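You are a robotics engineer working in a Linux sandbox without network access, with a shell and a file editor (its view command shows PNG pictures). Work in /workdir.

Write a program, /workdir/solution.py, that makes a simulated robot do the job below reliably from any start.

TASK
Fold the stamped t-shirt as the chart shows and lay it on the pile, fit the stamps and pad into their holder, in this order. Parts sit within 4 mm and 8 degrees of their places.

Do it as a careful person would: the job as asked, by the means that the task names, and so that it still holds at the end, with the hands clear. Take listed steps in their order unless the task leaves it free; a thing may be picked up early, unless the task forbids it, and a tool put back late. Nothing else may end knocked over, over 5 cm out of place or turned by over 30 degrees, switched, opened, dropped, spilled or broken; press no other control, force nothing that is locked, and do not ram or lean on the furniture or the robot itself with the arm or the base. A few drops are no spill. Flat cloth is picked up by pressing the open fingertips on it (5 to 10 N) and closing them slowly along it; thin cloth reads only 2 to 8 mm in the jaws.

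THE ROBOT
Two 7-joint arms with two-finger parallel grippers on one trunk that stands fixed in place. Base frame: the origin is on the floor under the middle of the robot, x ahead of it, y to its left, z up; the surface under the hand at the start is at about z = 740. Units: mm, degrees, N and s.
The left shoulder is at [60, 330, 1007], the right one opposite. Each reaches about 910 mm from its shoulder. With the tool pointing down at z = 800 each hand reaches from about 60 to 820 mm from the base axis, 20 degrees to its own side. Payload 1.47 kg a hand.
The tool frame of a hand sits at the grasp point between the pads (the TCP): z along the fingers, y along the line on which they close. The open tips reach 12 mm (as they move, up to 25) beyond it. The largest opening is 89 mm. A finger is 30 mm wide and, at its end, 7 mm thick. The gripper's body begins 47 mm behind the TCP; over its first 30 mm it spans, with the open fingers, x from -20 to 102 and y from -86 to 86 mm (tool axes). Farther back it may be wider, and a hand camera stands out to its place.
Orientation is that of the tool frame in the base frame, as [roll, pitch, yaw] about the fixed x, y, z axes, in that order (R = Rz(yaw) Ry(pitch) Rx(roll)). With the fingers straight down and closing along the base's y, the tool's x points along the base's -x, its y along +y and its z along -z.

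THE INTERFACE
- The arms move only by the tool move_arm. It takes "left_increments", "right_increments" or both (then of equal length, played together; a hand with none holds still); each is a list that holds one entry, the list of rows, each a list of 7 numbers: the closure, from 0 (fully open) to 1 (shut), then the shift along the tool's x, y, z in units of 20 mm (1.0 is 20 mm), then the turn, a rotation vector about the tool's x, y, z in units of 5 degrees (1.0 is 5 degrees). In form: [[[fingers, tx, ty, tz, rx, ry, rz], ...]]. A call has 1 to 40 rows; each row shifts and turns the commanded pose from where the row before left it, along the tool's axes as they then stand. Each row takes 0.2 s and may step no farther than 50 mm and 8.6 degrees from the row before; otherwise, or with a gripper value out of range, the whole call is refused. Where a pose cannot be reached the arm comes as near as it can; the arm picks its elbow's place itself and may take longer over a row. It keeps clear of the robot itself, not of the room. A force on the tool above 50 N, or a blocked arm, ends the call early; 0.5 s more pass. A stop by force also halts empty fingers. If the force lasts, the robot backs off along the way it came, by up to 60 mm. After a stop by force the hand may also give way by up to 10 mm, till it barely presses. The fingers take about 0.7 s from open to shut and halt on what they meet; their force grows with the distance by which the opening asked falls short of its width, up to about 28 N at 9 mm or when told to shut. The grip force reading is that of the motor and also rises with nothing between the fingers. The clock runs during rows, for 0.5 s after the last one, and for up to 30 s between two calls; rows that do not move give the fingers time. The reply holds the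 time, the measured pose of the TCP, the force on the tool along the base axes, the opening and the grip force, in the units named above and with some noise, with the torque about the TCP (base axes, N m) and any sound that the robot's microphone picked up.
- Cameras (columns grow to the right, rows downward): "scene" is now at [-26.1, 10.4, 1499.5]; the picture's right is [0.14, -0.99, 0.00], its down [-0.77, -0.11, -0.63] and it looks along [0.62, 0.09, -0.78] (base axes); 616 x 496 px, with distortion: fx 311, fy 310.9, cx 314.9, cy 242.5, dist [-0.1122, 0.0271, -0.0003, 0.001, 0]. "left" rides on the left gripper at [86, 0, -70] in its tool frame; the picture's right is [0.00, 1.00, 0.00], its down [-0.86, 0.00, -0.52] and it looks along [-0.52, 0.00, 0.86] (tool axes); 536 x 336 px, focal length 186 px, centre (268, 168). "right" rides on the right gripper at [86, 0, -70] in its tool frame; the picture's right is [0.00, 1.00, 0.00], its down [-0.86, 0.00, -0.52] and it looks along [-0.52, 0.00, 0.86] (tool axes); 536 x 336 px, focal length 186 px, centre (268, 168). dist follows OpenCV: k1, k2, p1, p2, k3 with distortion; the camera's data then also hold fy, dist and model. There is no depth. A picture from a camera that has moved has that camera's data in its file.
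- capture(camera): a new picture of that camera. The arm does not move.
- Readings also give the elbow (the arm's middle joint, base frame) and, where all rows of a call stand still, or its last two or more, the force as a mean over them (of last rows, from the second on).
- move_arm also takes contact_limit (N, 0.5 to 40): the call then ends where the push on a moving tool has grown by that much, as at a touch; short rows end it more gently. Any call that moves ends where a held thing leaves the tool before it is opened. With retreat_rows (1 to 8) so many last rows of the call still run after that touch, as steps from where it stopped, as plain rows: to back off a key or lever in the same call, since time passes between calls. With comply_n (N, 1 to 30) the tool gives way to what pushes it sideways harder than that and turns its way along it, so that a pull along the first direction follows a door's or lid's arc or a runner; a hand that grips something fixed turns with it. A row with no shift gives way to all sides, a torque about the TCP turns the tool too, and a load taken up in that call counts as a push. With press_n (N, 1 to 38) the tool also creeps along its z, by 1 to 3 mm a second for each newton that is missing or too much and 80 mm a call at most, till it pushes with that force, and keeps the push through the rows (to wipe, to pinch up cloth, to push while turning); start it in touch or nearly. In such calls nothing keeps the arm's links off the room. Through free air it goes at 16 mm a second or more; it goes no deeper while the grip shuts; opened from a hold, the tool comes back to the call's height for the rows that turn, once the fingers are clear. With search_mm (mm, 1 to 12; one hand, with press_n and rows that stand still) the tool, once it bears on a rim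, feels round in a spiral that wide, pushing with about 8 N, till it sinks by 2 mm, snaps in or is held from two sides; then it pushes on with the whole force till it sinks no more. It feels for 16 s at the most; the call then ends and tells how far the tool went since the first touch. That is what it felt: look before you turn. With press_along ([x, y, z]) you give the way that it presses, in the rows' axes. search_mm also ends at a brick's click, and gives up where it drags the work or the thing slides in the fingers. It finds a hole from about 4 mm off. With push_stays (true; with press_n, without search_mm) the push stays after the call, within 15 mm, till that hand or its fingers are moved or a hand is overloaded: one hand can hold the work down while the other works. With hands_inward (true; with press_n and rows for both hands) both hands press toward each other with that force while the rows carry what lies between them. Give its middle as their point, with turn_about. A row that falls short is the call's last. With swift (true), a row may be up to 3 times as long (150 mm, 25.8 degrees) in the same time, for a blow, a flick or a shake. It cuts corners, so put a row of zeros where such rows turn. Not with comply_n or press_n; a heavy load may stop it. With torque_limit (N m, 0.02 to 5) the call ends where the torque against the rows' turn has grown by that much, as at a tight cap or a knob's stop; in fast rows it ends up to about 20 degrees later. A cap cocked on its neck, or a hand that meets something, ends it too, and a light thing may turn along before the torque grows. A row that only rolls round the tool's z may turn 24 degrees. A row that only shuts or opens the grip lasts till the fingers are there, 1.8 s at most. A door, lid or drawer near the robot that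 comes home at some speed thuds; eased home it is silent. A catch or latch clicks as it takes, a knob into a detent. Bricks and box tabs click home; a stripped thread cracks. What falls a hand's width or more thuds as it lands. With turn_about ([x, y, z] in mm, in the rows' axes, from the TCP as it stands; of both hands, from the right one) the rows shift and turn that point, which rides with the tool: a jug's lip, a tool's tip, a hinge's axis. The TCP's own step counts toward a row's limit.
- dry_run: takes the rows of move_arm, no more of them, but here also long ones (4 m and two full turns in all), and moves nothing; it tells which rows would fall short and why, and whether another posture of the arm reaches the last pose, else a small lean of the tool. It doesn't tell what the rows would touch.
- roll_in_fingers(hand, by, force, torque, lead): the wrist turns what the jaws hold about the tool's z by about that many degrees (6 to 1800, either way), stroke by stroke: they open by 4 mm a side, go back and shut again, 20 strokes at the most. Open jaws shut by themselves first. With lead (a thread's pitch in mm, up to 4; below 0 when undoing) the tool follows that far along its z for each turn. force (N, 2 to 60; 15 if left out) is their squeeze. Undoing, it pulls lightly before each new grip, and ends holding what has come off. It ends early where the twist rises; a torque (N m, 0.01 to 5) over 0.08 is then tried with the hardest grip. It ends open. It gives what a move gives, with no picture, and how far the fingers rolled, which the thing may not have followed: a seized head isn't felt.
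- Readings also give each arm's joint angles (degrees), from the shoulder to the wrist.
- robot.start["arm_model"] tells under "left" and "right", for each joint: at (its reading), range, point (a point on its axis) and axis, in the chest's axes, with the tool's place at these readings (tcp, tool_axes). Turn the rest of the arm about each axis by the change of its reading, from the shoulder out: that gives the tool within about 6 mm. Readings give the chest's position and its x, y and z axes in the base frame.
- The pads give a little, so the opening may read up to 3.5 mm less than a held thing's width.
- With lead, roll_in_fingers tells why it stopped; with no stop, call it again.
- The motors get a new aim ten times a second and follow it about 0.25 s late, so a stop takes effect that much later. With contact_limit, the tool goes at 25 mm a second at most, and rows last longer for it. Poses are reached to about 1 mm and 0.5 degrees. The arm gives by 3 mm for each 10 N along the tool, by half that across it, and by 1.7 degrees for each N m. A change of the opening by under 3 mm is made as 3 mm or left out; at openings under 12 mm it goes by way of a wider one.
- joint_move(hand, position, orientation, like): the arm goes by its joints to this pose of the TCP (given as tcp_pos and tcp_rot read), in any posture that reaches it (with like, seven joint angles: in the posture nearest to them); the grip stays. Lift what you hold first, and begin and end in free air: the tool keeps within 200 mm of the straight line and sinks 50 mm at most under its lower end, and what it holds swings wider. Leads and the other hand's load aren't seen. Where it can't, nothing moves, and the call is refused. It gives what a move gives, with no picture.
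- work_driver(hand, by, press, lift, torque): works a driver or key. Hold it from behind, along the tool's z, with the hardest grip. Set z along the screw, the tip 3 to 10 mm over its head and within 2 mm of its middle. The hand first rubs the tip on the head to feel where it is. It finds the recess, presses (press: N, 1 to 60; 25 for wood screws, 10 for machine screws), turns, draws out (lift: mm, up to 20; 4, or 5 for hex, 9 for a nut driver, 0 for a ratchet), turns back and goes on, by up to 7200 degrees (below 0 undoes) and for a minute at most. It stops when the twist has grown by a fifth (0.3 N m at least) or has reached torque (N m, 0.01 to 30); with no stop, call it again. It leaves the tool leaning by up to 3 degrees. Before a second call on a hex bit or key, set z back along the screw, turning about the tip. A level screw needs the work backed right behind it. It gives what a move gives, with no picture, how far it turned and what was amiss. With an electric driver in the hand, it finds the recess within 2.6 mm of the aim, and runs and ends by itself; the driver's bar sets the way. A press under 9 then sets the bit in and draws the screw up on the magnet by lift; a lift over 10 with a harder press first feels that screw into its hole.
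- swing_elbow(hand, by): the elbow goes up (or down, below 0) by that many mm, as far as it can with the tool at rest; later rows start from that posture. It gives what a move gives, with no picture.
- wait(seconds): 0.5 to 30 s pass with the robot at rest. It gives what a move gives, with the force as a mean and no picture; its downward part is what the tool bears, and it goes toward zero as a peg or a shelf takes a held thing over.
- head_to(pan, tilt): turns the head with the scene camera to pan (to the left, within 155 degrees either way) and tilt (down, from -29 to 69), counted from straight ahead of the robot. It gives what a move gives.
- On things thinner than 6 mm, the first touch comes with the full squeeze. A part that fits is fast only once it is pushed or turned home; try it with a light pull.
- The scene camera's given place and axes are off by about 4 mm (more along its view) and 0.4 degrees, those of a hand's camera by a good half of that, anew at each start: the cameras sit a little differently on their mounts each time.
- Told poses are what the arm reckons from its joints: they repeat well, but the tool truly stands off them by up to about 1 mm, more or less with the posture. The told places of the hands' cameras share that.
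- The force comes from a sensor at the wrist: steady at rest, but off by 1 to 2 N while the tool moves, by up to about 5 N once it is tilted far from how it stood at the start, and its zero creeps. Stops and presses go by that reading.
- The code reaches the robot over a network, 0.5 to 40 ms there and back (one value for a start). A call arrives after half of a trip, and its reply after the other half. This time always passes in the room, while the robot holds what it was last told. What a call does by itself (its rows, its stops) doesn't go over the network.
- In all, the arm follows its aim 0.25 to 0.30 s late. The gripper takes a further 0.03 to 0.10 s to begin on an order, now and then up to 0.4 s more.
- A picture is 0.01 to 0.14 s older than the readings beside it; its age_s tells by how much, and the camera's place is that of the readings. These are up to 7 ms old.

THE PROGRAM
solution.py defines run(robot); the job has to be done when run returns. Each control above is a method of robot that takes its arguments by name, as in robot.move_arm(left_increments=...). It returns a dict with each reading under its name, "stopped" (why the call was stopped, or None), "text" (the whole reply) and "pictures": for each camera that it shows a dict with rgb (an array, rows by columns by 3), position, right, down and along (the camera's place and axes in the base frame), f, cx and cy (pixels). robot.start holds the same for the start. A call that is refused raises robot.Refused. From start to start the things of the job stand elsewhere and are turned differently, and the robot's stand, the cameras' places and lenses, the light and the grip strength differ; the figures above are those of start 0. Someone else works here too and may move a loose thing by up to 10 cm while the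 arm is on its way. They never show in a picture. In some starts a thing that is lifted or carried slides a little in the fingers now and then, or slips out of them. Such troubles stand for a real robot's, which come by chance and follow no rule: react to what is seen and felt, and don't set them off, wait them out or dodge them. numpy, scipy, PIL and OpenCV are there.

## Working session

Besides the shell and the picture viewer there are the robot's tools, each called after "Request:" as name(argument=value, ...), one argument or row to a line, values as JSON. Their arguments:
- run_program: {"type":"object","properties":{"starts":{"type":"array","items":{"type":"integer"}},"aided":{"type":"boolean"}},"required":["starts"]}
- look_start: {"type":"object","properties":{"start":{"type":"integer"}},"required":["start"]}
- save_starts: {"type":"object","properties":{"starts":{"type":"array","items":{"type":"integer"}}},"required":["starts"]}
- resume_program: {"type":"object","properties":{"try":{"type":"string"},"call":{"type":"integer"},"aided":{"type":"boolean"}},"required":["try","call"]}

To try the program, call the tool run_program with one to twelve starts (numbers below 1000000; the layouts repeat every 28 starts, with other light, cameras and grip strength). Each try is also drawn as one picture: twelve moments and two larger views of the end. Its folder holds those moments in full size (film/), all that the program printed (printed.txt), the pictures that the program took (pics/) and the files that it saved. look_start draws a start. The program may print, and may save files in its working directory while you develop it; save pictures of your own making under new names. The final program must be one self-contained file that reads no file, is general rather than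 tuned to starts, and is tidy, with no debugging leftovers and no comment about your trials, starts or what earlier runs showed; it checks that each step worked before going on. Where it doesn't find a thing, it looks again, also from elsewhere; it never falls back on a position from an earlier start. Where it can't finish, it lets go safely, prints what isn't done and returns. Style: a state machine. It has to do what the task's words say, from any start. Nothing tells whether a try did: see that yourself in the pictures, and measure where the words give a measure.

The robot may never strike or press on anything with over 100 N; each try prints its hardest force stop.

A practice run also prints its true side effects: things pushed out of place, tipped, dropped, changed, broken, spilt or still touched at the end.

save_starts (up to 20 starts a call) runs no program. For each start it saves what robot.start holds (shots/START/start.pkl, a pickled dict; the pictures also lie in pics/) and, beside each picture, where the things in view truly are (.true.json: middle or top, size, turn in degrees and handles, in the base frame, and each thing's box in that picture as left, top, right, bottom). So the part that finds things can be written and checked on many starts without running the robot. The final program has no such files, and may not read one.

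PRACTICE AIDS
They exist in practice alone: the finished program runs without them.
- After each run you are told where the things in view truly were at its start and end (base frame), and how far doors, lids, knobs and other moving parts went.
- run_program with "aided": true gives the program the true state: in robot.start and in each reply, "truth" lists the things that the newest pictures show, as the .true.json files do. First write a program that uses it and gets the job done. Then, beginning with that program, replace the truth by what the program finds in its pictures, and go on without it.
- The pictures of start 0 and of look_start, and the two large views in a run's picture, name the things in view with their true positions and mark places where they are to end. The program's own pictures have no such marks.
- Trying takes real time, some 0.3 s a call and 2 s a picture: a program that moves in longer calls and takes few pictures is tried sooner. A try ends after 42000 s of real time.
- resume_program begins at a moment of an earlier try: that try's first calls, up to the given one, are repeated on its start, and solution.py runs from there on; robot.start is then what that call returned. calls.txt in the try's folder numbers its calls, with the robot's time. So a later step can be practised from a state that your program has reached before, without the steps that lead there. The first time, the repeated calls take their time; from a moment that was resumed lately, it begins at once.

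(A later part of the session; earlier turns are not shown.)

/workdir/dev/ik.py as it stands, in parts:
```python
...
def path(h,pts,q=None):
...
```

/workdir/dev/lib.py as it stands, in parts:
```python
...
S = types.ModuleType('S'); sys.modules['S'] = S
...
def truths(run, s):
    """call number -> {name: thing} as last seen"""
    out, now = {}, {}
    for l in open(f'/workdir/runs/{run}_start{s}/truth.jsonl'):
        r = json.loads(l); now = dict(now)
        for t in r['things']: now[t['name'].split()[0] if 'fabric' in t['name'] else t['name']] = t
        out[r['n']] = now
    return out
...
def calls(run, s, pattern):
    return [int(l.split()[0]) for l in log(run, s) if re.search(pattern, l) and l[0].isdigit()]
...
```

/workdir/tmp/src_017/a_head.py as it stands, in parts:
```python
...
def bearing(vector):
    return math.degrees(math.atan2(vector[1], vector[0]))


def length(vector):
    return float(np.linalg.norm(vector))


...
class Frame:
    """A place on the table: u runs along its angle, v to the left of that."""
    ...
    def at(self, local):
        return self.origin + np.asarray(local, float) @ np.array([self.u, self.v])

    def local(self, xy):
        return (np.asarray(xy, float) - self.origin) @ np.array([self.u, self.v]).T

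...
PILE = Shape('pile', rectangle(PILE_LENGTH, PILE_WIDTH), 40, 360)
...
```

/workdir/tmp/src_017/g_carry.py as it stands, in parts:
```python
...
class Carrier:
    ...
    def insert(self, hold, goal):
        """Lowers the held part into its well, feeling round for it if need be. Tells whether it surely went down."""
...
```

Request:
run_program(
  starts=[376,385,372,367,371,368,391,379,364,383,387,373],
  aided=true,
)

```text
start 376: the program ran to its end; ended at 299 s after 157 calls; force stops 0; side effects: none; picture: runs/017_start376/film.png
truly, at the start (base frame, mm): stamped t-shirt middle [552.0, -147.0, 766.0], its own corners (two of the hem, then the upper outer ends) [[570.0, -152.0, 741.0], [531.0, -98.0, 741.0], [507.0, -64.0, 745.0], [623.0, -215.0, 741.0]], the middle of its top edge [542.0, -33.0, 741.0], 24% lying open; stamp holder middle [623.0, 177.0, 748.0], turned -177.0 degrees; round fabric stamp middle [325.0, 65.0, 754.0], turned 159.0 degrees; square fabric stamp middle [528.0, 338.0, 754.0], turned -179.0 degrees; hexagon fabric stamp middle [442.0, 43.0, 754.0], turned -2.0 degrees; oblong fabric stamp middle [351.0, 296.0, 754.0], turned -89.0 degrees; fabric ink pad middle [415.0, 206.0, 751.0], turned 0.0 degrees; folding chart middle [760.0, -145.0, 873.0], turned -77.0 degrees
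truly, at the end (base frame, mm): stamped t-shirt middle [448.0, 3.0, 748.0], its own corners (two of the hem, then the upper outer ends) [[238.0, -152.0, 739.0], [232.0, 148.0, 735.0], [536.0, 171.0, 741.0], [583.0, -132.0, 759.0]], the middle of its top edge [614.0, 1.0, 744.0], 80% lying open; stamp holder middle [676.0, 359.0, 748.0], turned 180.0 degrees; round fabric stamp middle [275.0, 329.0, 754.0], turned 159.0 degrees; square fabric stamp middle [528.0, 338.0, 754.0], turned -179.0 degrees; hexagon fabric stamp middle [436.0, 312.0, 754.0], turned -1.0 degrees; oblong fabric stamp middle [351.0, 296.0, 754.0], turned -89.0 degrees; fabric ink pad middle [389.0, 393.0, 751.0], turned 0.0 degrees; folded t-shirt middle [448.0, -542.0, 771.0], turned -76.0 degrees; folded t-shirt middle [458.0, -530.0, 750.0], turned -79.0 degrees
Trying to clear the work zone: the ink pad is not squarely in the fingers

start 385: the program ran to its end; ended at 459 s after 227 calls; force stops 0; side effects: none; picture: runs/017_start385/film.png
truly, at the start (base frame, mm): stamped t-shirt middle [479.0, -81.0, 766.0], its own corners (two of the hem, then the upper outer ends) [[494.0, -93.0, 741.0], [479.0, -28.0, 741.0], [468.0, 13.0, 745.0], [520.0, -171.0, 741.0]], the middle of its top edge [513.0, 29.0, 741.0], 24% lying open; stamp holder middle [540.0, 179.0, 748.0], turned 40.0 degrees; round fabric stamp middle [281.0, 410.0, 754.0], turned -50.0 degrees; square fabric stamp middle [350.0, 185.0, 754.0], turned 7.0 degrees; hexagon fabric stamp middle [391.0, 362.0, 754.0], turned 124.0 degrees; oblong fabric stamp middle [341.0, 56.0, 754.0], turned -23.0 degrees; fabric ink pad middle [517.0, 426.0, 751.0], turned 98.0 degrees; folding chart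 middle [704.0, -286.0, 873.0], turned -88.0 degrees
truly, at the end (base frame, mm): stamped t-shirt middle [390.0, -518.0, 794.0], its own corners (two of the hem, then the upper outer ends) [[504.0, -469.0, 754.0], [441.0, -575.0, 788.0], [416.0, -582.0, 801.0], [476.0, -502.0, 785.0]], the middle of its top edge [486.0, -577.0, 774.0], 30% lying open; stamp holder middle [788.0, 197.0, 748.0], turned -90.0 degrees; round fabric stamp middle [281.0, 410.0, 754.0], turned -50.0 degrees; square fabric stamp middle [356.0, 440.0, 754.0], turned 96.0 degrees; hexagon fabric stamp middle [391.0, 362.0, 754.0], turned 124.0 degrees; oblong fabric stamp middle [611.0, 377.0, 754.0], turned 67.0 degrees; fabric ink pad middle [517.0, 426.0, 751.0], turned 98.0 degrees; folded t-shirt middle [379.0, -524.0, 771.0], turned -111.0 degrees; folded t-shirt middle [385.0, -519.0, 750.0], turned -114.0 degrees; bar tray middle [538.0, 900.0, 745.0], turned -90.0 degrees; side bar middle [573.0, 825.0, 752.0], turned 0.0 degrees
Trying to spread the shirt face down: the left hand fell short
Trying to put the pile back: the right hand fell short
Trying to put the pile back: the right hand fell short
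Trying to put the pile back: the right hand fell short
Trying to put the pile back: the right hand fell short

start 372: the program ran to its end; ended at 255 s after 131 calls; force stops 0; side effects: none; picture: runs/017_start372/film.png
truly, at the start (base frame, mm): stamped t-shirt middle [400.0, -165.0, 766.0], its own corners (two of the hem, then the upper outer ends) [[414.0, -178.0, 741.0], [405.0, -112.0, 741.0], [399.0, -71.0, 745.0], [433.0, -259.0, 741.0]], the middle of its top edge [445.0, -59.0, 741.0], 24% lying open; stamp holder middle [535.0, 186.0, 748.0], turned -7.0 degrees; round fabric stamp middle [249.0, 329.0, 754.0], turned 128.0 degrees; square fabric stamp middle [343.0, 180.0, 754.0], turned -28.0 degrees; hexagon fabric stamp middle [523.0, 335.0, 754.0], turned 158.0 degrees; oblong fabric stamp middle [351.0, 30.0, 754.0], turned -44.0 degrees; fabric ink pad middle [342.0, 323.0, 751.0], turned 12.0 degrees
truly, at the end (base frame, mm): stamped t-shirt middle [462.0, -7.0, 749.0], its own corners (two of the hem, then the upper outer ends) [[357.0, 33.0, 754.0], [560.0, 215.0, 757.0], [295.0, 104.0, 741.0], [578.0, -240.0, 750.0]], the middle of its top edge [363.0, -135.0, 742.0], 59% lying open; stamp holder middle [644.0, 377.0, 748.0], turned 90.0 degrees; round fabric stamp middle [249.0, 329.0, 754.0], turned 128.0 degrees; square fabric stamp middle [437.0, 328.0, 754.0], turned -28.0 degrees; hexagon fabric stamp middle [523.0, 335.0, 754.0], turned 158.0 degrees; oblong fabric stamp middle [309.0, 407.0, 754.0], turned 46.0 degrees; fabric ink pad middle [342.0, 323.0, 751.0], turned 12.0 degrees; folded t-shirt middle [533.0, -526.0, 771.0], turned -117.0 degrees; folded t-shirt middle [542.0, -522.0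, 750.0], turned -119.0 degrees; bar tray middle [538.0, 900.0, 745.0], turned -90.0 degrees; side bar middle [573.0, 825.0, 752.0], turned 0.0 degrees
Trying to fold the sides and sleeves in: a pinch missed the cloth

start 367: the program ran to its end; ended at 591 s after 318 calls; force stops 0; side effects: none; picture: runs/017_start367/film.png
truly, at the start (base frame, mm): stamped t-shirt middle [629.0, -202.0, 766.0], its own corners (two of the hem, then the upper outer ends) [[648.0, -205.0, 741.0], [606.0, -154.0, 741.0], [578.0, -123.0, 745.0], [706.0, -264.0, 741.0]], the middle of its top edge [609.0, -88.0, 741.0], 24% lying open; stamp holder middle [706.0, 223.0, 748.0], turned 90.0 degrees; round fabric stamp middle [587.0, -66.0, 756.0], turned -123.0 degrees; square fabric stamp middle [486.0, 305.0, 754.0], turned -16.0 degrees; hexagon fabric stamp middle [475.0, 178.0, 754.0], turned 142.0 degrees; oblong fabric stamp middle [601.0, 16.0, 754.0], turned -99.0 degrees; fabric ink pad middle [565.0, 190.0, 751.0], turned -17.0 degrees
truly, at the end (base frame, mm): stamped t-shirt middle [592.0, -649.0, 794.0], its own corners (two of the hem, then the upper outer ends) [[644.0, -595.0, 787.0], [676.0, -720.0, 779.0], [697.0, -661.0, 765.0], [628.0, -626.0, 800.0]], the middle of its top edge [694.0, -591.0, 777.0], 30% lying open; stamp holder middle [707.0, 224.0, 748.0], turned 91.0 degrees; round fabric stamp middle [677.0, 165.0, 762.0], turned -65.0 degrees; square fabric stamp middle [676.0, 224.0, 762.0], turned 1.0 degrees; hexagon fabric stamp middle [737.0, 167.0, 762.0], turned 151.0 degrees; oblong fabric stamp middle [735.0, 225.0, 762.0], turned -89.0 degrees; fabric ink pad middle [706.0, 281.0, 759.0], turned -89.0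 degrees; folded t-shirt middle [570.0, -648.0, 771.0], turned -76.0 degrees; folded t-shirt middle [580.0, -644.0, 750.0], turned -77.0 degrees
Done.

start 371: the program ran to its end; ended at 677 s after 375 calls; force stops 0; side effects: none; picture: runs/017_start371/film.png
truly, at the start (base frame, mm): stamped t-shirt middle [654.0, -648.0, 766.0], its own corners (two of the hem, then the upper outer ends) [[672.0, -650.0, 741.0], [624.0, -604.0, 741.0], [593.0, -575.0, 745.0], [737.0, -701.0, 741.0]], the middle of its top edge [622.0, -538.0, 741.0], 24% lying open; stamp holder middle [720.0, -264.0, 748.0], turned -63.0 degrees; round fabric stamp middle [409.0, -103.0, 754.0], turned -83.0 degrees; square fabric stamp middle [636.0, -87.0, 754.0], turned 157.0 degrees; hexagon fabric stamp middle [442.0, -432.0, 754.0], turned 74.0 degrees; oblong fabric stamp middle [478.0, -217.0, 754.0], turned 99.0 degrees; fabric ink pad middle [597.0, -465.0, 751.0], turned 0.0 degrees
truly, at the end (base frame, mm): stamped t-shirt middle [518.0, -938.0, 797.0], its own corners (two of the hem, then the upper outer ends) [[600.0, -929.0, 787.0], [561.0, -1011.0, 788.0], [576.0, -996.0, 786.0], [554.0, -954.0, 795.0]], the middle of its top edge [628.0, -991.0, 783.0], 27% lying open; stamp holder middle [722.0, -261.0, 748.0], turned -63.0 degrees; round fabric stamp middle [723.0, -195.0, 762.0], turned -123.0 degrees; square fabric stamp middle [751.0, -247.0, 762.0], turned 117.0 degrees; hexagon fabric stamp middle [669.0, -222.0, 762.0], turned 117.0 degrees; oblong fabric stamp middle [698.0, -274.0, 762.0], turned 117.0 degrees; fabric ink pad middle [748.0, -310.0, 759.0], turned -63.0 degrees; folded t-shirt middle [519.0, -934.0, 771.0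], turned -112.0 degrees; folded t-shirt middle [519.0, -933.0, 750.0], turned -115.0 degrees
Trying to clear the work zone: the ink pad is not squarely in the fingers
Trying to clear the work zone: the ink pad is not where it was
Trying to put the pile back: the left hand fell short
Done.

start 368: the program ran to its end; ended at 199 s after 128 calls; force stops 1, the hardest at 50 N; side effects: none; picture: runs/017_start368/film.png
truly, at the start (base frame, mm): stamped t-shirt middle [603.0, -591.0, 766.0], its own corners (two of the hem, then the upper outer ends) [[622.0, -595.0, 741.0], [580.0, -543.0, 741.0], [553.0, -510.0, 745.0], [679.0, -654.0, 741.0]], the middle of its top edge [587.0, -477.0, 741.0], 24% lying open; stamp holder middle [679.0, -209.0, 748.0], turned 82.0 degrees; round fabric stamp middle [466.0, -332.0, 754.0], turned 141.0 degrees; square fabric stamp middle [404.0, -35.0, 754.0], turned -91.0 degrees; hexagon fabric stamp middle [348.0, -200.0, 754.0], turned 99.0 degrees; oblong fabric stamp middle [341.0, -316.0, 754.0], turned -173.0 degrees; fabric ink pad middle [486.0, -72.0, 751.0], turned 169.0 degrees
truly, at the end (base frame, mm): stamped t-shirt middle [603.0, -591.0, 766.0], its own corners (two of the hem, then the upper outer ends) [[622.0, -595.0, 741.0], [580.0, -543.0, 741.0], [553.0, -510.0, 745.0], [679.0, -654.0, 741.0]], the middle of its top edge [587.0, -477.0, 741.0], 24% lying open; stamp holder middle [766.0, -195.0, 748.0], turned 88.0 degrees; round fabric stamp middle [403.0, 233.0, 754.0], turned -129.0 degrees; square fabric stamp middle [324.0, 234.0, 754.0], turned -91.0 degrees; hexagon fabric stamp middle [565.0, 233.0, 754.0], turned -172.0 degrees; oblong fabric stamp middle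 [340.0, 314.0, 754.0], turned -83.0 degrees; fabric ink pad middle [485.0, 247.0, 751.0], turned 169.0 degrees; folded t-shirt middle [486.0, -966.0, 771.0], turned -95.0 degrees; folded t-shirt middle [496.0, -968.0, 750.0], turned -98.0 degrees
Trying to clear the work zone: stopped in row 1 (right hand): the force on the tool passed its limit at 50 N (the readings are from after the stop); the commanded pose is now the measured one
Trying to clear the work zone: there is no free place for the holder
Trying to clear the work zone: there is no free place for the holder
Trying to clear the work zone: there is no free place for the holder
Trying to clear the work zone: there is no free place for the holder
Trying to clear the work zone: there is no free place for the holder
Trying to clear the work zone: there is no free place for the holder

start 391: the program ran to its end; ended at 805 s after 436 calls; force stops 0; side effects: none; picture: runs/017_start391/film.png
truly, at the start (base frame, mm): stamped t-shirt middle [648.0, -466.0, 766.0], its own corners (two of the hem, then the upper outer ends) [[664.0, -477.0, 741.0], [645.0, -413.0, 741.0], [632.0, -373.0, 745.0], [695.0, -553.0, 741.0]], the middle of its top edge [676.0, -354.0, 741.0], 24% lying open; stamp holder middle [705.0, -66.0, 748.0], turned 121.0 degrees; round fabric stamp middle [510.0, 152.0, 754.0], turned -81.0 degrees; square fabric stamp middle [509.0, -112.0, 754.0], turned 170.0 degrees; hexagon fabric stamp middle [444.0, -131.0, 754.0], turned -148.0 degrees; oblong fabric stamp middle [491.0, 31.0, 754.0], turned 65.0 degrees; fabric ink pad middle [507.0, -255.0, 751.0], turned 114.0 degrees; folding chart middle [852.0, -427.0, 873.0], turned -96.0 degrees
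truly, at the end (base frame, mm): stamped t-shirt middle [695.0, -817.0, 795.0], its own corners (two of the hem, then the upper outer ends) [[752.0, -755.0, 789.0], [773.0, -826.0, 787.0], [728.0, -785.0, 803.0], [760.0, -801.0, 794.0]], the middle of its top edge [814.0, -802.0, 775.0], 29% lying open; stamp holder middle [707.0, -68.0, 748.0], turned 122.0 degrees; round fabric stamp middle [711.0, -135.0, 762.0], turned -49.0 degrees; square fabric stamp middle [680.0, -86.0, 762.0], turned 122.0 degrees; hexagon fabric stamp middle [763.0, -102.0, 762.0], turned -118.0 degrees; oblong fabric stamp middle [731.0, -54.0, 762.0], turned -58.0 degrees; fabric ink pad middle [501.0, 409.0, 751.0], turned -156.0 degrees
Trying to clear the work zone: the oblong stamp is not where it was
Trying to clear the work zone: the ink pad is not where it was
Trying to fit the stamps and the pad: the oblong stamp is not where it was
Trying to fit the stamps and the pad: the ink pad is not where it was
Trying to fit the stamps and the pad: the ink pad is not where it was
Trying to fit the stamps and the pad: the ink pad is not where it was
Trying to fit the stamps and the pad: the ink pad is not where it was
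Trying to fit the stamps and the pad: the ink pad is not where it was
Trying to fit the stamps and the pad: the ink pad is not where it was
Trying to fit the stamps and the pad: the ink pad is not where it was
Trying to fit the stamps and the pad: the ink pad is not where it was
Trying to fit the stamps and the pad: the ink pad is not where it was

start 379: the program ran to its end; ended at 557 s after 319 calls; force stops 0; side effects: none; picture: runs/017_start379/film.png
truly, at the start (base frame, mm): stamped t-shirt middle [455.0, -224.0, 766.0], its own corners (two of the hem, then the upper outer ends) [[473.0, -232.0, 741.0], [442.0, -173.0, 741.0], [422.0, -136.0, 745.0], [518.0, -301.0, 741.0]], the middle of its top edge [461.0, -109.0, 741.0], 24% lying open; stamp holder middle [508.0, 53.0, 748.0], turned -16.0 degrees; round fabric stamp middle [310.0, 80.0, 754.0], turned 119.0 degrees; square fabric stamp middle [345.0, 240.0, 754.0], turned -44.0 degrees; hexagon fabric stamp middle [278.0, 359.0, 754.0], turned -166.0 degrees; oblong fabric stamp middle [323.0, 169.0, 754.0], turned 54.0 degrees; fabric ink pad middle [413.0, 335.0, 751.0], turned 18.0 degrees; folding chart middle [753.0, -125.0, 873.0], turned -92.0 degrees; folded t-shirt middle [479.0, -539.0, 771.0], turned -58.0 degrees
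truly, at the end (base frame, mm): stamped t-shirt middle [478.0, -535.0, 795.0], its own corners (two of the hem, then the upper outer ends) [[495.0, -414.0, 787.0], [559.0, -524.0, 787.0], [523.0, -530.0, 798.0], [471.0, -443.0, 806.0]], the middle of its top edge [588.0, -494.0, 769.0], 29% lying open; stamp holder middle [506.0, 49.0, 748.0], turned -15.0 degrees; round fabric stamp middle [459.0, 94.0, 762.0], turned 161.0 degrees; square fabric stamp middle [514.0, 79.0, 762.0], turned -105.0 degrees; hexagon fabric stamp middle [443.0, 36.0, 762.0], turned 165.0 degrees; oblong fabric stamp middle [499.0, 22.0, 762.0], turned 164.0 degrees; fabric ink pad middle [559.0, 34.0, 759.0], turned -15.0 degrees; folded t-shirt middle [476.0, -542.0, 771.0], turned -58.0 degrees; folded t-shirt middle [482.0, -543.0, 750.0], turned -60.0 degrees
Done.

start 364: the program ran to its end; ended at 563 s after 336 calls; force stops 0; side effects: none; picture: runs/017_start364/film.png
truly, at the start (base frame, mm): stamped t-shirt middle [640.0, -99.0, 766.0], its own corners (two of the hem, then the upper outer ends) [[656.0, -109.0, 741.0], [634.0, -46.0, 741.0], [620.0, -6.0, 745.0], [689.0, -185.0, 741.0]], the middle of its top edge [663.0, 14.0, 741.0], 24% lying open; stamp holder middle [731.0, 253.0, 748.0], turned -22.0 degrees; round fabric stamp middle [444.0, 209.0, 754.0], turned 49.0 degrees; square fabric stamp middle [378.0, 183.0, 754.0], turned -101.0 degrees; hexagon fabric stamp middle [569.0, 125.0, 754.0], turned 145.0 degrees; oblong fabric stamp middle [471.0, 77.0, 754.0], turned 151.0 degrees; fabric ink pad middle [423.0, 300.0, 751.0], turned -80.0 degrees; folded t-shirt middle [529.0, -402.0, 771.0], turned -111.0 degrees; folded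 t-shirt middle [539.0, -398.0, 750.0], turned -114.0 degrees
truly, at the end (base frame, mm): stamped t-shirt middle [525.0, -393.0, 794.0], its own corners (two of the hem, then the upper outer ends) [[616.0, -368.0, 786.0], [588.0, -459.0, 786.0], [557.0, -401.0, 800.0], [549.0, -344.0, 797.0]], the middle of its top edge [640.0, -435.0, 782.0], 30% lying open; stamp holder middle [730.0, 250.0, 748.0], turned -22.0 degrees; round fabric stamp middle [688.0, 300.0, 762.0], turned 56.0 degrees; square fabric stamp middle [742.0, 278.0, 762.0], turned -112.0 degrees; hexagon fabric stamp middle [666.0, 245.0, 762.0], turned 158.0 degrees; oblong fabric stamp middle [720.0, 224.0, 762.0], turned 158.0 degrees; fabric ink pad middle [782.0, 229.0, 759.0], turned -21.0 degrees; folded t-shirt middle [527.0, -404.0, 771.0], turned -112.0 degrees
Trying to fit the stamps and the pad: stopped in row 8 (left hand): the held thing left the tool; the commanded pose is now the measured one
Done.

start 383: the program ran to its end; ended at 594 s after 329 calls; force stops 0; side effects: none; picture: runs/017_start383/film.png
truly, at the start (base frame, mm): stamped t-shirt middle [535.0, -327.0, 766.0], its own corners (two of the hem, then the upper outer ends) [[551.0, -337.0, 741.0], [529.0, -274.0, 741.0], [514.0, -234.0, 745.0], [586.0, -412.0, 741.0]], the middle of its top edge [557.0, -214.0, 741.0], 24% lying open; stamp holder middle [628.0, 190.0, 748.0], turned 143.0 degrees; round fabric stamp middle [625.0, 19.0, 754.0], turned 114.0 degrees; square fabric stamp middle [478.0, 244.0, 754.0], turned 30.0 degrees; hexagon fabric stamp middle [460.0, -151.0, 754.0], turned 20.0 degrees; oblong fabric stamp middle [489.0, 17.0, 754.0], turned -102.0 degrees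; fabric ink pad middle [574.0, -116.0, 751.0], turned 59.0 degrees
truly, at the end (base frame, mm): stamped t-shirt middle [498.0, -631.0, 795.0], its own corners (two of the hem, then the upper outer ends) [[574.0, -584.0, 787.0], [578.0, -685.0, 788.0], [532.0, -673.0, 798.0], [540.0, -641.0, 797.0]], the middle of its top edge [610.0, -634.0, 767.0], 28% lying open; stamp holder middle [629.0, 188.0, 748.0], turned 144.0 degrees; round fabric stamp middle [657.0, 128.0, 762.0], turned 92.0 degrees; square fabric stamp middle [611.0, 163.0, 762.0], turned 54.0 degrees; hexagon fabric stamp middle [694.0, 178.0, 762.0], turned 84.0 degrees; oblong fabric stamp middle [645.0, 210.0, 762.0], turned -36.0 degrees; fabric ink pad middle [584.0, 221.0, 759.0], turned -36.0 degrees; folded t-shirt middle [489.0, -632.0, 771.0], turned -89.0 degrees; folded t-shirt middle [496.0, -633.0, 750.0], turned -92.0 degrees
Done.

start 387: the program ran to its end; ended at 381 s after 199 calls; force stops 0; side effects: shirt pile was pushed out of place; picture: runs/017_start387/film.png
truly, at the start (base frame, mm): stamped t-shirt middle [532.0, -147.0, 766.0], its own corners (two of the hem, then the upper outer ends) [[550.0, -153.0, 741.0], [513.0, -98.0, 741.0], [489.0, -63.0, 745.0], [602.0, -217.0, 741.0]], the middle of its top edge [525.0, -33.0, 741.0], 24% lying open; stamp holder middle [653.0, 149.0, 748.0], turned -84.0 degrees; round fabric stamp middle [352.0, 239.0, 754.0], turned -125.0 degrees; square fabric stamp middle [460.0, 49.0, 754.0], turned 136.0 degrees; hexagon fabric stamp middle [499.0, 460.0, 754.0], turned -24.0 degrees; oblong fabric stamp middle [428.0, 151.0, 754.0], turned -65.0 degrees; fabric ink pad middle [558.0, 333.0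, 751.0], turned -170.0 degrees; folding chart middle [802.0, -181.0, 873.0], turned -87.0 degrees
truly, at the end (base frame, mm): stamped t-shirt middle [395.0, -488.0, 790.0], its own corners (two of the hem, then the upper outer ends) [[485.0, -406.0, 742.0], [457.0, -542.0, 792.0], [457.0, -479.0, 790.0], [499.0, -467.0, 776.0]], the middle of its top edge [493.0, -540.0, 767.0], 32% lying open; stamp holder middle [724.0, 295.0, 748.0], turned 0.0 degrees; round fabric stamp middle [352.0, 239.0, 754.0], turned -125.0 degrees; square fabric stamp middle [468.0, 265.0, 754.0], turned 137.0 degrees; hexagon fabric stamp middle [499.0, 460.0, 754.0], turned -24.0 degrees; oblong fabric stamp middle [405.0, 312.0, 754.0], turned -65.0 degrees; fabric ink pad middle [558.0, 333.0, 751.0], turned -170.0 degrees; folded t-shirt middle [376.0, -497.0, 771.0], turned -102.0 degrees; folded t-shirt middle [383.0, -499.0, 750.0], turned -105.0 degrees
Trying to put the pile back: the right hand fell short
Trying to put the pile back: the right hand fell short
Trying to put the pile back: the right hand fell short
Trying to put the pile back: the right hand fell short
Trying to put the pile back: the right hand fell short
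Trying to put the pile back: the right hand fell short

start 373: the program ran to its end; ended at 1168 s after 788 calls; force stops 0; side effects: none; picture: runs/017_start373/film.png
truly, at the start (base frame, mm): stamped t-shirt middle [598.0, -203.0, 766.0], its own corners (two of the hem, then the upper outer ends) [[616.0, -208.0, 741.0], [576.0, -154.0, 741.0], [550.0, -121.0, 745.0], [672.0, -268.0, 741.0]], the middle of its top edge [584.0, -89.0, 741.0], 24% lying open; stamp holder middle [700.0, 128.0, 748.0], turned 4.0 degrees; round fabric stamp middle [527.0, 100.0, 754.0], turned 17.0 degrees; square fabric stamp middle [356.0, 184.0, 754.0], turned -136.0 degrees; hexagon fabric stamp middle [444.0, 101.0, 754.0], turned 38.0 degrees; oblong fabric stamp middle [466.0, 297.0, 754.0], turned 171.0 degrees; fabric ink pad middle [490.0, 431.0, 751.0], turned 17.0 degrees
truly, at the end (base frame, mm): stamped t-shirt middle [521.0, -566.0, 795.0], its own corners (two of the hem, then the upper outer ends) [[568.0, -503.0, 789.0], [624.0, -563.0, 786.0], [597.0, -581.0, 797.0], [524.0, -511.0, 799.0]], the middle of its top edge [627.0, -511.0, 780.0], 28% lying open; stamp holder middle [704.0, 126.0, 748.0], turned 4.0 degrees; round fabric stamp middle [645.0, 153.0, 762.0], turned 29.0 degrees; square fabric stamp middle [703.0, 156.0, 762.0], turned -175.0 degrees; hexagon fabric stamp middle [648.0, 93.0, 762.0], turned 4.0 degrees; oblong fabric stamp middle [722.0, 72.0, 771.0], turned -102.0 degrees; fabric ink pad middle [760.0, 131.0, 759.0], turned 4.0 degrees; folded t-shirt middle [524.0, -567.0, 771.0], turned -58.0 degrees; folded t-shirt middle [528.0, -565.0, 750.0], turned -61.0 degrees
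Trying to fit the stamps and the pad: stopped in row 13 (left hand): the held thing left the tool; the commanded pose is now the measured one
```

```bash
cd /workdir; for s in 376 385 372 367 371 368 391 379 364 383 387 373; do echo "$s $(grep '^== ' runs/017_start$s/log.txt | awk '{print $2}' | uniq -c | awk '{printf "%s*%s ", $2,$1}') $(tail -1 runs/017_start$s/log.txt)"; done; cat tmp/p.py tmp/t13.py tmp/lg.sh; cat dev/lib.py
```

```text
376 SURVEY*1 CLEAR*6 OPEN_OUT*1 FLATTEN*6 END*1  == END t 299.1 real 3955
385 SURVEY*1 CLEAR*4 OPEN_OUT*1 FLATTEN*3 FOLD_SIDES*3 FOLD_HEM*1 FETCH_PILE*2 STACK*1 INSPECT*1 RETURN_PILE*10 END*1  == END t 458.9 real 5402
372 SURVEY*1 CLEAR*4 OPEN_OUT*1 FLATTEN*2 FOLD_SIDES*2 FLATTEN*1 OPEN_OUT*1 FLATTEN*1 OPEN_OUT*1 END*1  == END t 254.7 real 3917
367 SURVEY*1 CLEAR*6 OPEN_OUT*1 FLATTEN*2 FOLD_SIDES*3 FOLD_HEM*1 FETCH_PILE*2 STACK*1 INSPECT*1 RETURN_PILE*7 RETURN_HOLDER*2 FIT*6 FEEL*1 END*1  == END t 591.4 real 5493
371 SURVEY*1 CLEAR*8 OPEN_OUT*1 FLATTEN*2 FOLD_SIDES*3 FOLD_HEM*1 FETCH_PILE*2 STACK*1 INSPECT*1 RETURN_PILE*5 RETURN_HOLDER*2 FIT*6 FEEL*1 END*1  == END t 676.9 real 6023
368 SURVEY*1 CLEAR*13 END*1  == END t 198.7 real 581
391 SURVEY*1 CLEAR*7 OPEN_OUT*1 FLATTEN*2 FOLD_SIDES*3 FOLD_HEM*1 FETCH_PILE*2 STACK*1 INSPECT*1 RETURN_PILE*5 RETURN_HOLDER*2 FIT*15 END*1  == END t 805.2 real 6364
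379 SURVEY*1 CLEAR*5 OPEN_OUT*1 FLATTEN*3 FOLD_SIDES*3 FOLD_HEM*1 FETCH_PILE*2 STACK*1 INSPECT*1 RETURN_PILE*6 RETURN_HOLDER*2 FIT*6 FEEL*1 END*1  == END t 556.6 real 5321
364 SURVEY*1 CLEAR*7 OPEN_OUT*1 FLATTEN*2 FOLD_SIDES*3 FOLD_HEM*1 FETCH_PILE*2 STACK*1 INSPECT*1 RETURN_PILE*5 RETURN_HOLDER*2 FIT*7 FEEL*1 END*1  == END t 563.3 real 5304
383 SURVEY*1 CLEAR*7 OPEN_OUT*1 FLATTEN*3 FOLD_SIDES*3 FOLD_HEM*1 FETCH_PILE*2 STACK*1 INSPECT*1 RETURN_PILE*5 RETURN_HOLDER*2 FIT*6 FEEL*1 END*1  == END t 594.0 real 5733
387 SURVEY*1 CLEAR*4 OPEN_OUT*1 FLATTEN*2 FOLD_SIDES*3 FOLD_HEM*1 FETCH_PILE*2 STACK*1 INSPECT*1 RETURN_PILE*10 END*1  == END t 380.6 real 4866
373 SURVEY*1 CLEAR*5 OPEN_OUT*1 FLATTEN*2 FOLD_SIDES*3 FOLD_HEM*1 FETCH_PILE*2 STACK*1 INSPECT*1 RETURN_PILE*6 RETURN_HOLDER*2 FIT*15 END*1  == END t 1167.7 real 6990
# p.py run half cell cols  start:call[:x,y] ...  -> rectified views about the shirt
import sys; sys.path.insert(0,'/workdir/dev')
from lib import *
run=sys.argv[1]; half=float(sys.argv[2]); cell=float(sys.argv[3]); cols=int(sys.argv[4]); cs=[]
for a in sys.argv[5:]:
    f=a.split(':'); s=f[0]; r=run
    if '/' in s: r,s=s.split('/')
    n=int(f[1]) if f[1].isdigit() else calls(r,s,f[1].split('#')[0]+'.* PIC ')[int(f[1].split('#')[1])]
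    v=rview(r,s,n); T=truths(r,s); t=T[max(k for k in T if k<=n)]
    c=np.array(list(map(float,f[2].split(',')))) if len(f)>2 else np.array(t['stamped t-shirt']['centre'])
    cv=Canvas(v,S.Grid.around(c[:2],half,cell),c[2] if len(c)>2 else 750); cv.text(f'{s}:{n} {c[:2].round()}',0,(0,0,255)); cs.append(cv)
sheet(cs,cols)
# t13.py run cell pattern#k,... starts : rectified views in the hem's frame
import sys; sys.path.insert(0,'/workdir/dev')
from lib import *
run=sys.argv[1]; cell=float(sys.argv[2]); cs=[]
for pat in sys.argv[3].split(','):
  for s in sys.argv[4:]:
    try: n=calls(run,s,pat.split('#')[0]+'.* PIC ')[int(pat.split('#')[1])]
    except IndexError: cs.append(np.zeros((2,2,3),np.uint8)); continue
    v=rview(run,s,n); d=state(run,s,n); hem=S.Frame(*d['hem']) if d['hem'] else S.Frame(np.array([d['table'][0],d['lane']]))
    cv=Canvas(v,S.Grid((-30,-230),(470,230),cell,hem),745); cv.text(f'{s}:{n}',0,(0,0,255)); cs.append(cv)
sheet(cs,len(sys.argv)-4)
#!/bin/bash
# lg.sh run start fromcall tocall : compact log
awk -v a=$3 -v b=$4 '{ if ($1 ~ /^[0-9]+$/) n=$1; if (n>=a && n<=b) print }' /workdir/runs/$1_start$2/log.txt | sed -E 's/(PIC [a-z]*) \[.*/\1/; s/ R[0-9]+//; s/stopped in row/row/; s/the force on the tool changed.*/touch/; s/; the comm.*//; s/<[a-z_]*<[a-z_]* / /' | cut -c1-${5:-170}
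"""Loads the sources as one module, plus helpers for offline checks."""
import glob, json, pickle, sys, types, time
import numpy as np, cv2
S = types.ModuleType('S'); sys.modules['S'] = S
exec(compile(''.join(open(f).read() for f in sorted(glob.glob('/workdir/src/[a-z]_*.py'))), 'src', 'exec'), S.__dict__)
def pic(f):
    p = json.load(open(f[:-4] + '.json')); p['rgb'] = cv2.imread(f)[:, :, ::-1].copy(); return p
def view(f, ref=None, mount=None):
    cam = f[:-4].split('_')[-1]; p = pic(f); m = np.zeros(6) if mount is None else mount
    r = ref or f[:f.rindex('/')] + '/000_%s.png' % cam
    return S.View(cam, p, m, S.table_colour(S.View(cam, pic(r), m)))
def truth(n):
    t = {}
    for c in ('left', 'right', 'scene'):
        t.update({x['name']: x for x in json.load(open(f'/workdir/shots/{n}/pics/000_{c}.true.json'))['things']})
    return t
class Canvas:
    def __init__(s, v, grid, z=742, zoom=1):
        s.g, s.k = grid, zoom; rgb, seen = v.rectify(grid, z)
        s.im = np.clip(rgb * 230 / np.percentile(rgb[seen], 99.5) * (0.4 + 0.6 * seen[..., None]), 0, 255).astype(np.uint8)[::-1, ::-1, ::-1].copy()
        s.im = cv2.resize(s.im, None, fx=zoom, fy=zoom, interpolation=cv2.INTER_CUBIC)
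    def px(s, xy):
        i = (np.array(s.g.shape) - 1 - s.g.index(np.asarray(xy, float)) + 0.5) * s.k - 0.5
        return np.int32(np.round(i[..., ::-1]))
    def poly(s, xy, col=(0, 0, 255), closed=True): cv2.polylines(s.im, [s.px(xy)], closed, col, 1)
    def dot(s, xy, col=(0, 0, 255), r=3): cv2.circle(s.im, tuple(map(int, s.px(xy))), r, col, -1)
    def mask(s, m, col=(255, 0, 255)):
        m = cv2.resize(np.uint8(m[::-1, ::-1]), s.im.shape[1::-1], interpolation=cv2.INTER_NEAREST)
        cv2.drawContours(s.im, cv2.findContours(m, cv2.RETR_LIST, cv2.CHAIN_APPROX_NONE)[0], -1, col, 1)
    def text(s, t, row=0, col=(255, 255, 255)): cv2.putText(s.im, str(t), (3, 12 + 13 * row), 0, 0.42, col, 1)
def sheet(cs, cols, out='/workdir/tmp/a.png'):
    ims = [getattr(c, 'im', c) for c in cs]; H = max(i.shape[0] for i in ims); W = max(i.shape[1] for i in ims)
    o = np.zeros((-(-len(ims) // cols) * H, cols * W, 3), np.uint8)
    for k, i in enumerate(ims): o[k // cols * H:k // cols * H + i.shape[0], k % cols * W:k % cols * W + i.shape[1]] = i
    cv2.imwrite(out, o)
import re, os
def log(run, s):
    return open(f'/workdir/runs/{run}_start{s}/log.txt').read().split('\n')
def truths(run, s):
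    """call number -> {name: thing} as last seen"""
    out, now = {}, {}
    for l in open(f'/workdir/runs/{run}_start{s}/truth.jsonl'):
        r = json.loads(l); now = dict(now)
        for t in r['things']: now[t['name'].split()[0] if 'fabric' in t['name'] else t['name']] = t
        out[r['n']] = now
    return out
def state(run, s, n):
    ks = sorted(int(re.findall(r'state_(\d+)', f)[0]) for f in glob.glob(f'/workdir/runs/{run}_start{s}/state_*.pkl'))
    k = max(k for k in ks if k <= n); return pickle.load(open(f'/workdir/runs/{run}_start{s}/state_{k}.pkl', 'rb'))[1]
def rview(run, s, n, later=False):
    f = rfile(run, s, n); cam = f[:-4].split('_')[-1]; d = state(run, s, n + 40 * later)
    return S.View(cam, pic(f), d['mounts'][cam], d['colours'][cam])
def calls(run, s, pattern):
    return [int(l.split()[0]) for l in log(run, s) if re.search(pattern, l) and l[0].isdigit()]
KEY = {'square stamp': 'square', 'round stamp': 'round', 'hexagon stamp': 'hexagon', 'oblong stamp': 'oblong', 'ink pad': 'fabric', 'holder': 'stamp holder'}
def rfile(run, s, n):
    P = sorted((p for p in glob.glob(f'/workdir/runs/{run}_start{s}/pics/*.png') if '/000_' not in p), key=lambda p: int(p.split('/')[-1].split('_')[0]))
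    C = calls(run, s, ' PIC '); return P[C.index(n) + len(P) - len(C)]
def titem(shape, t):
    x = t.get(KEY[shape.name])
    return x and S.Item(shape, S.Frame(np.array(x['centre'][:2]), x['yaw']), x['centre'][2] - shape.height / 2 + (0.5 if shape is S.HOLDER else 0))
```

View /workdir/runs/017_start364/film.png

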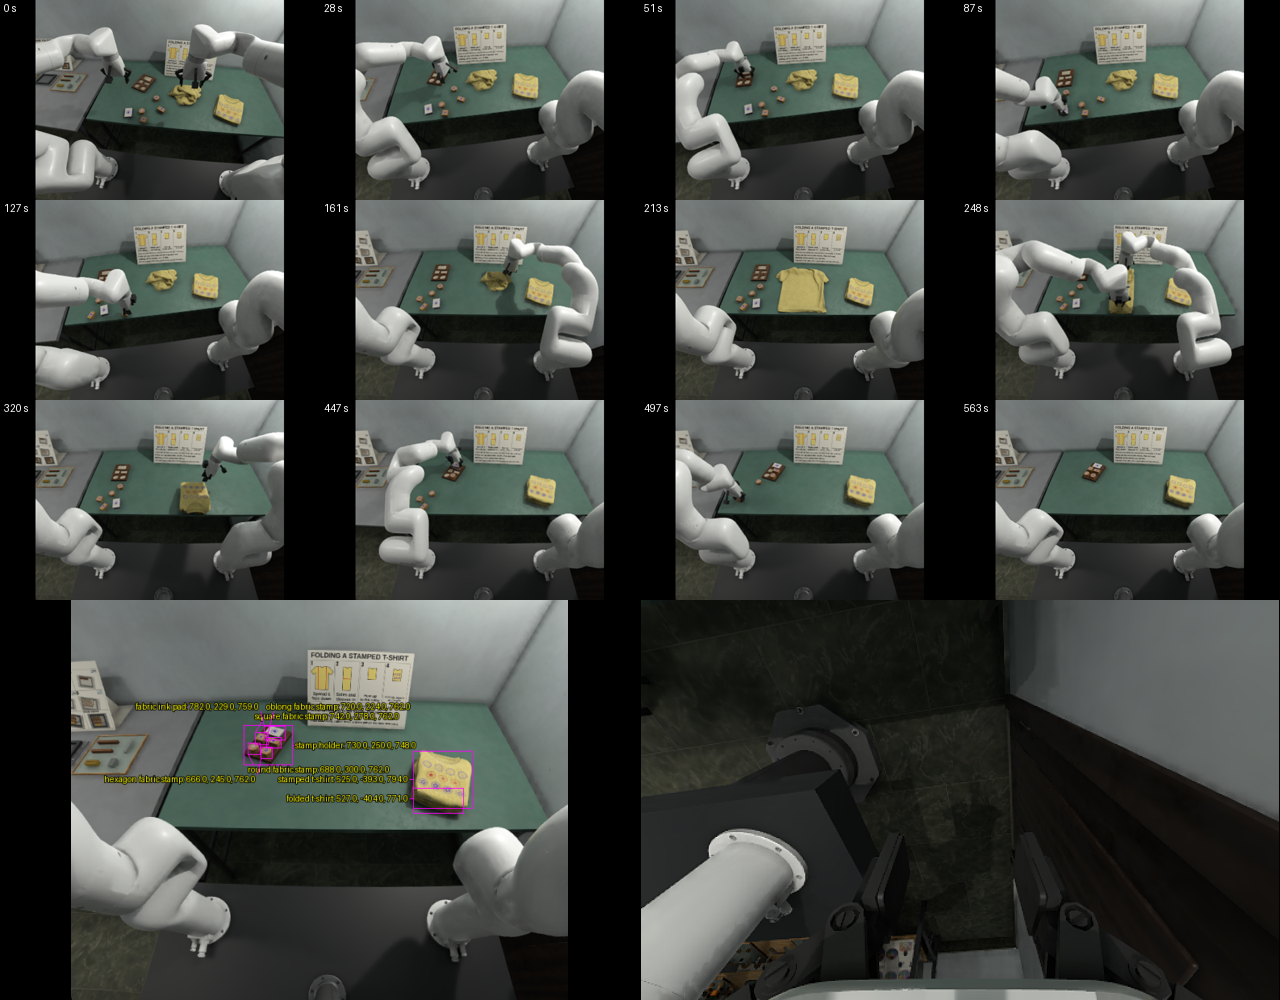

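```bash
cd /workdir && a=""; for s in 385 367 371 391 379 364 383 387 373; do a="$a $s:inspect#0"; done; python3 tmp/p.py 017 170 0.85 3 $a
```

```text
(no output)
```

View /workdir/tmp/a.png

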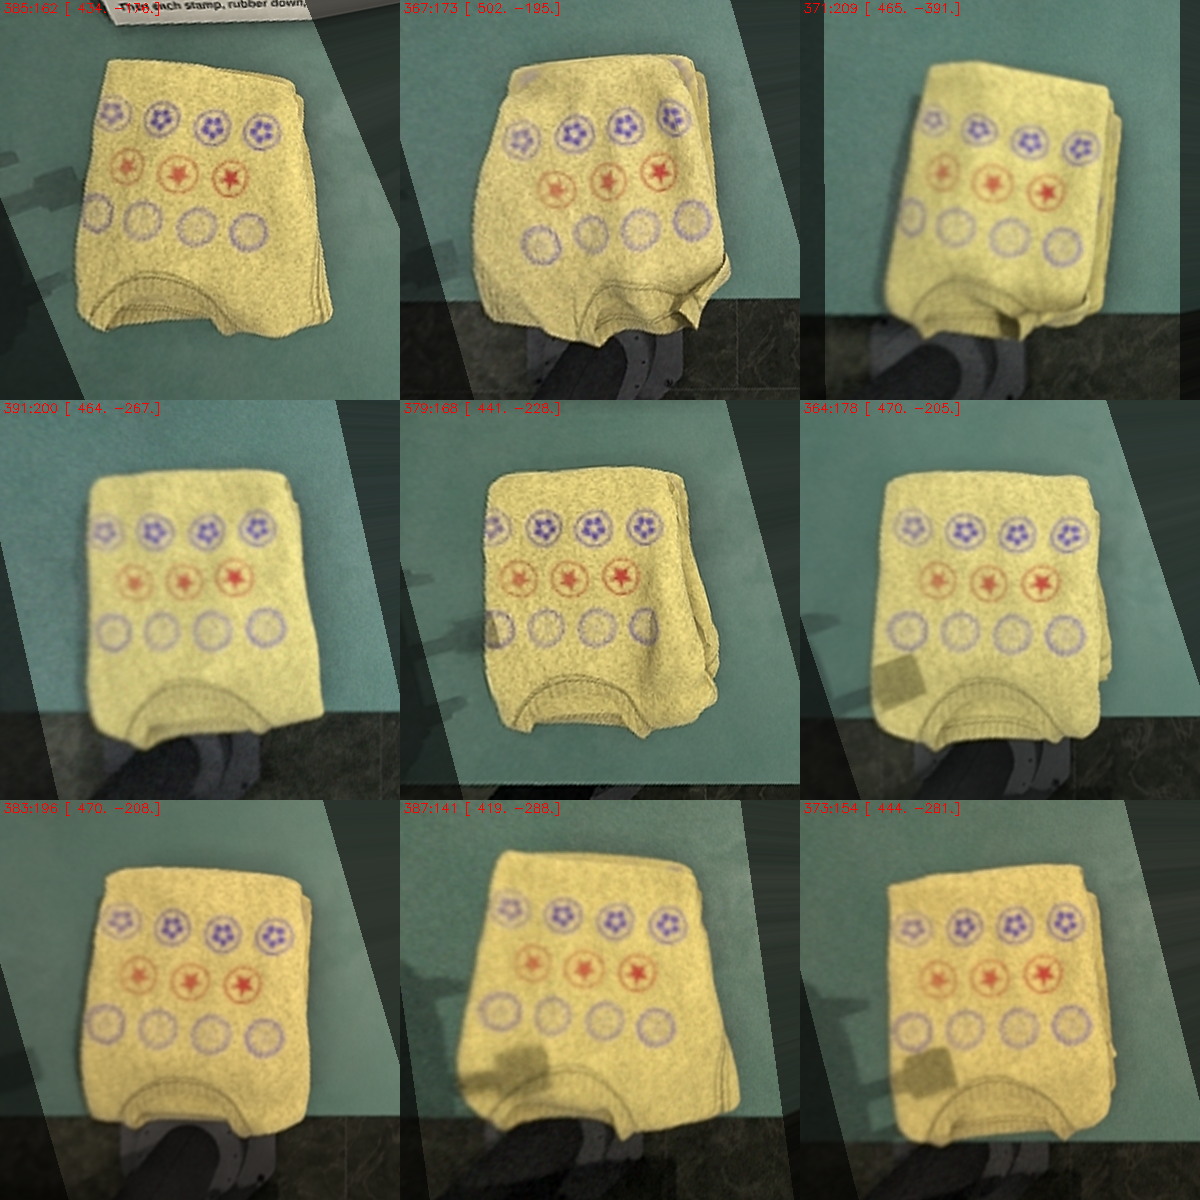

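```bash
cd /workdir && python3 tmp/t13.py 017 1.75 'fold_sides#0,fold_sides#1,fold_sides#2,<stack#0' 385 367 371 379 387
```

```text
(no output)
```

View /workdir/tmp/a.png

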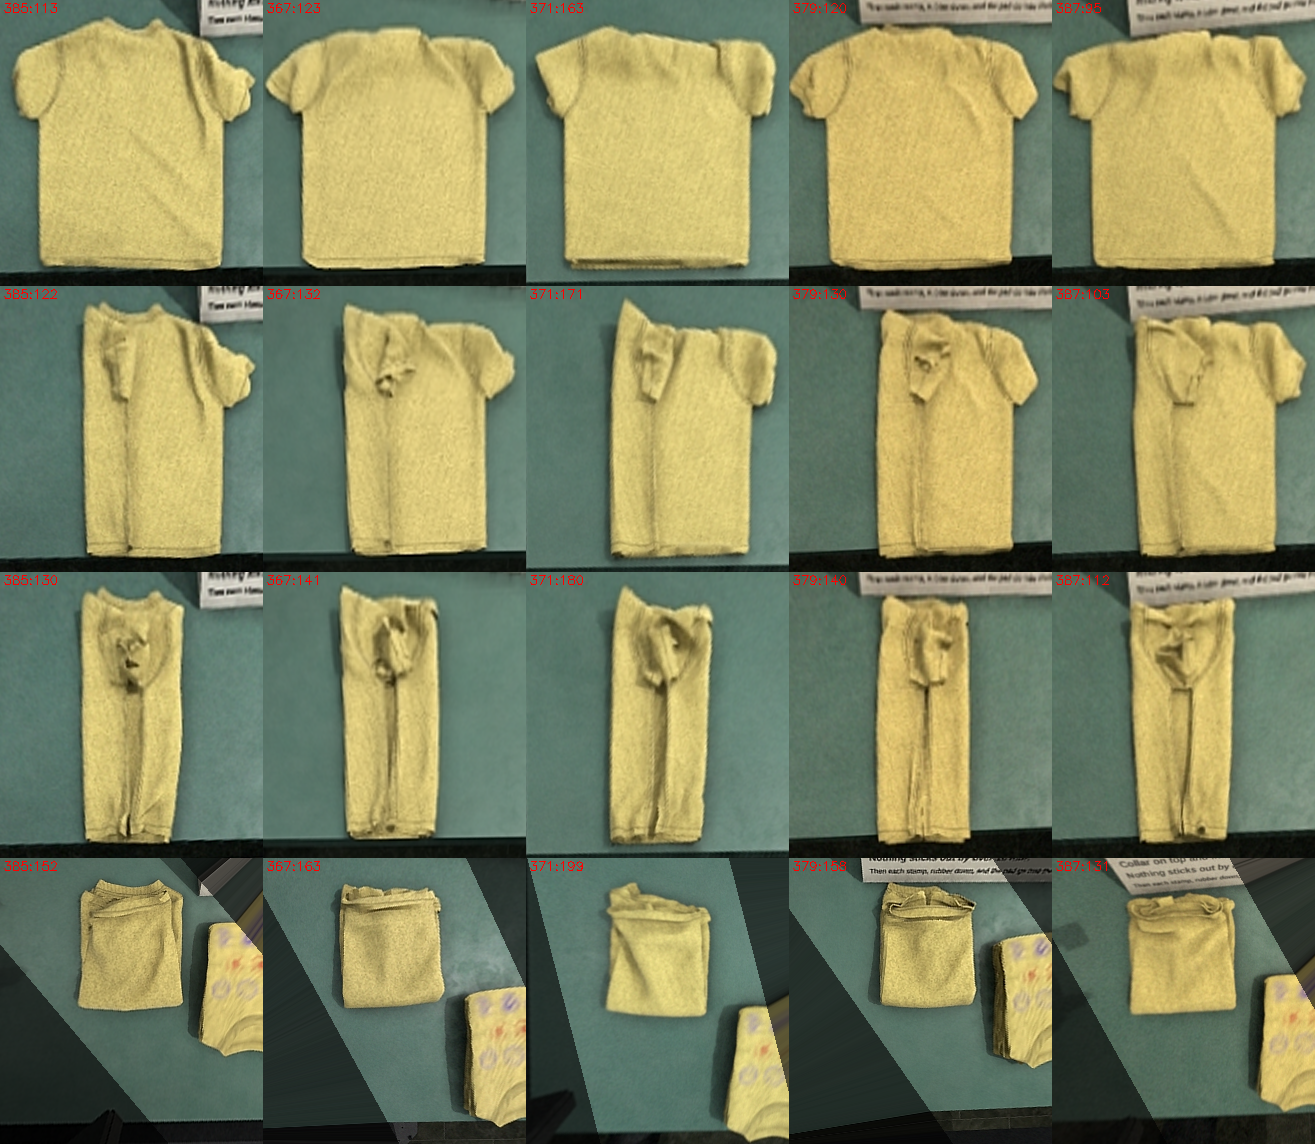

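```bash
cd /workdir && cat > tmp/t17.py <<'EOF'
# t17.py run starts: the true shirt in the hem's frame at each head picture of flatten / fold_sides, and in the pile's frame at the end
import sys; sys.path.insert(0,'/workdir/dev')
from lib import *
run=sys.argv[1]; r=lambda x: np.round(x).astype(int).tolist()
for s in sys.argv[2:]:
    T=truths(run,s); at=lambda n: T[max(k for k in T if k<=n)]
    for n in calls(run,s,'flatten PIC')+calls(run,s,'inspect.* PIC')[:1]+[max(T)]:
        t=at(n)['stamped t-shirt']; c=np.array(t['own_corners'])[:,:2]; 
        if n in calls(run,s,'flatten PIC'):
            a,b=sorted(c[:2],key=lambda p:-p[1]); f=S.Frame((a+b)/2,S.bearing(a-b)-90)
            print(s,n,'hem',r([*f.origin,f.angle,S.length(a-b)]),'neck',r(f.local(t['neck'][:2])),t['neck'][2],'sleeves',r(f.local(c[2:])),'top',t['top_z'],'size',t['size'])
        else:
            f=S.Frame(np.array(t['centre'][:2]),t.get('yaw',0))
            print(s,n,'  PILE',{k:v for k,v in t.items() if k not in('name','box','own_corners','outline')})
    if s==sys.argv[2]: print(at(max(T))['stamped t-shirt'].keys())
EOF
python3 tmp/t17.py 017 385 367 371 379 387 364 383 373 391 372 376 | cut -c1-230
```

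```text
Traceback (most recent call last):
  File "/workdir/tmp/t17.py", line 11, in <module>
    print(s,n,'hem',r([*f.origin,f.angle,S.length(a-b)]),'neck',r(f.local(t['neck'][:2])),t['neck'][2],'sleeves',r(f.local(c[2:])),'top',t['top_z'],'size',t['size'])
                                                                                                                                                           ~^^^^^^^^
KeyError: 'size'
```

```bash
cd /workdir && python3 tmp/t13.py 017 2.2 'flatten#0,flatten#1,flatten#2' 385 372 376 379 383 364
```

```text
(no output)
```

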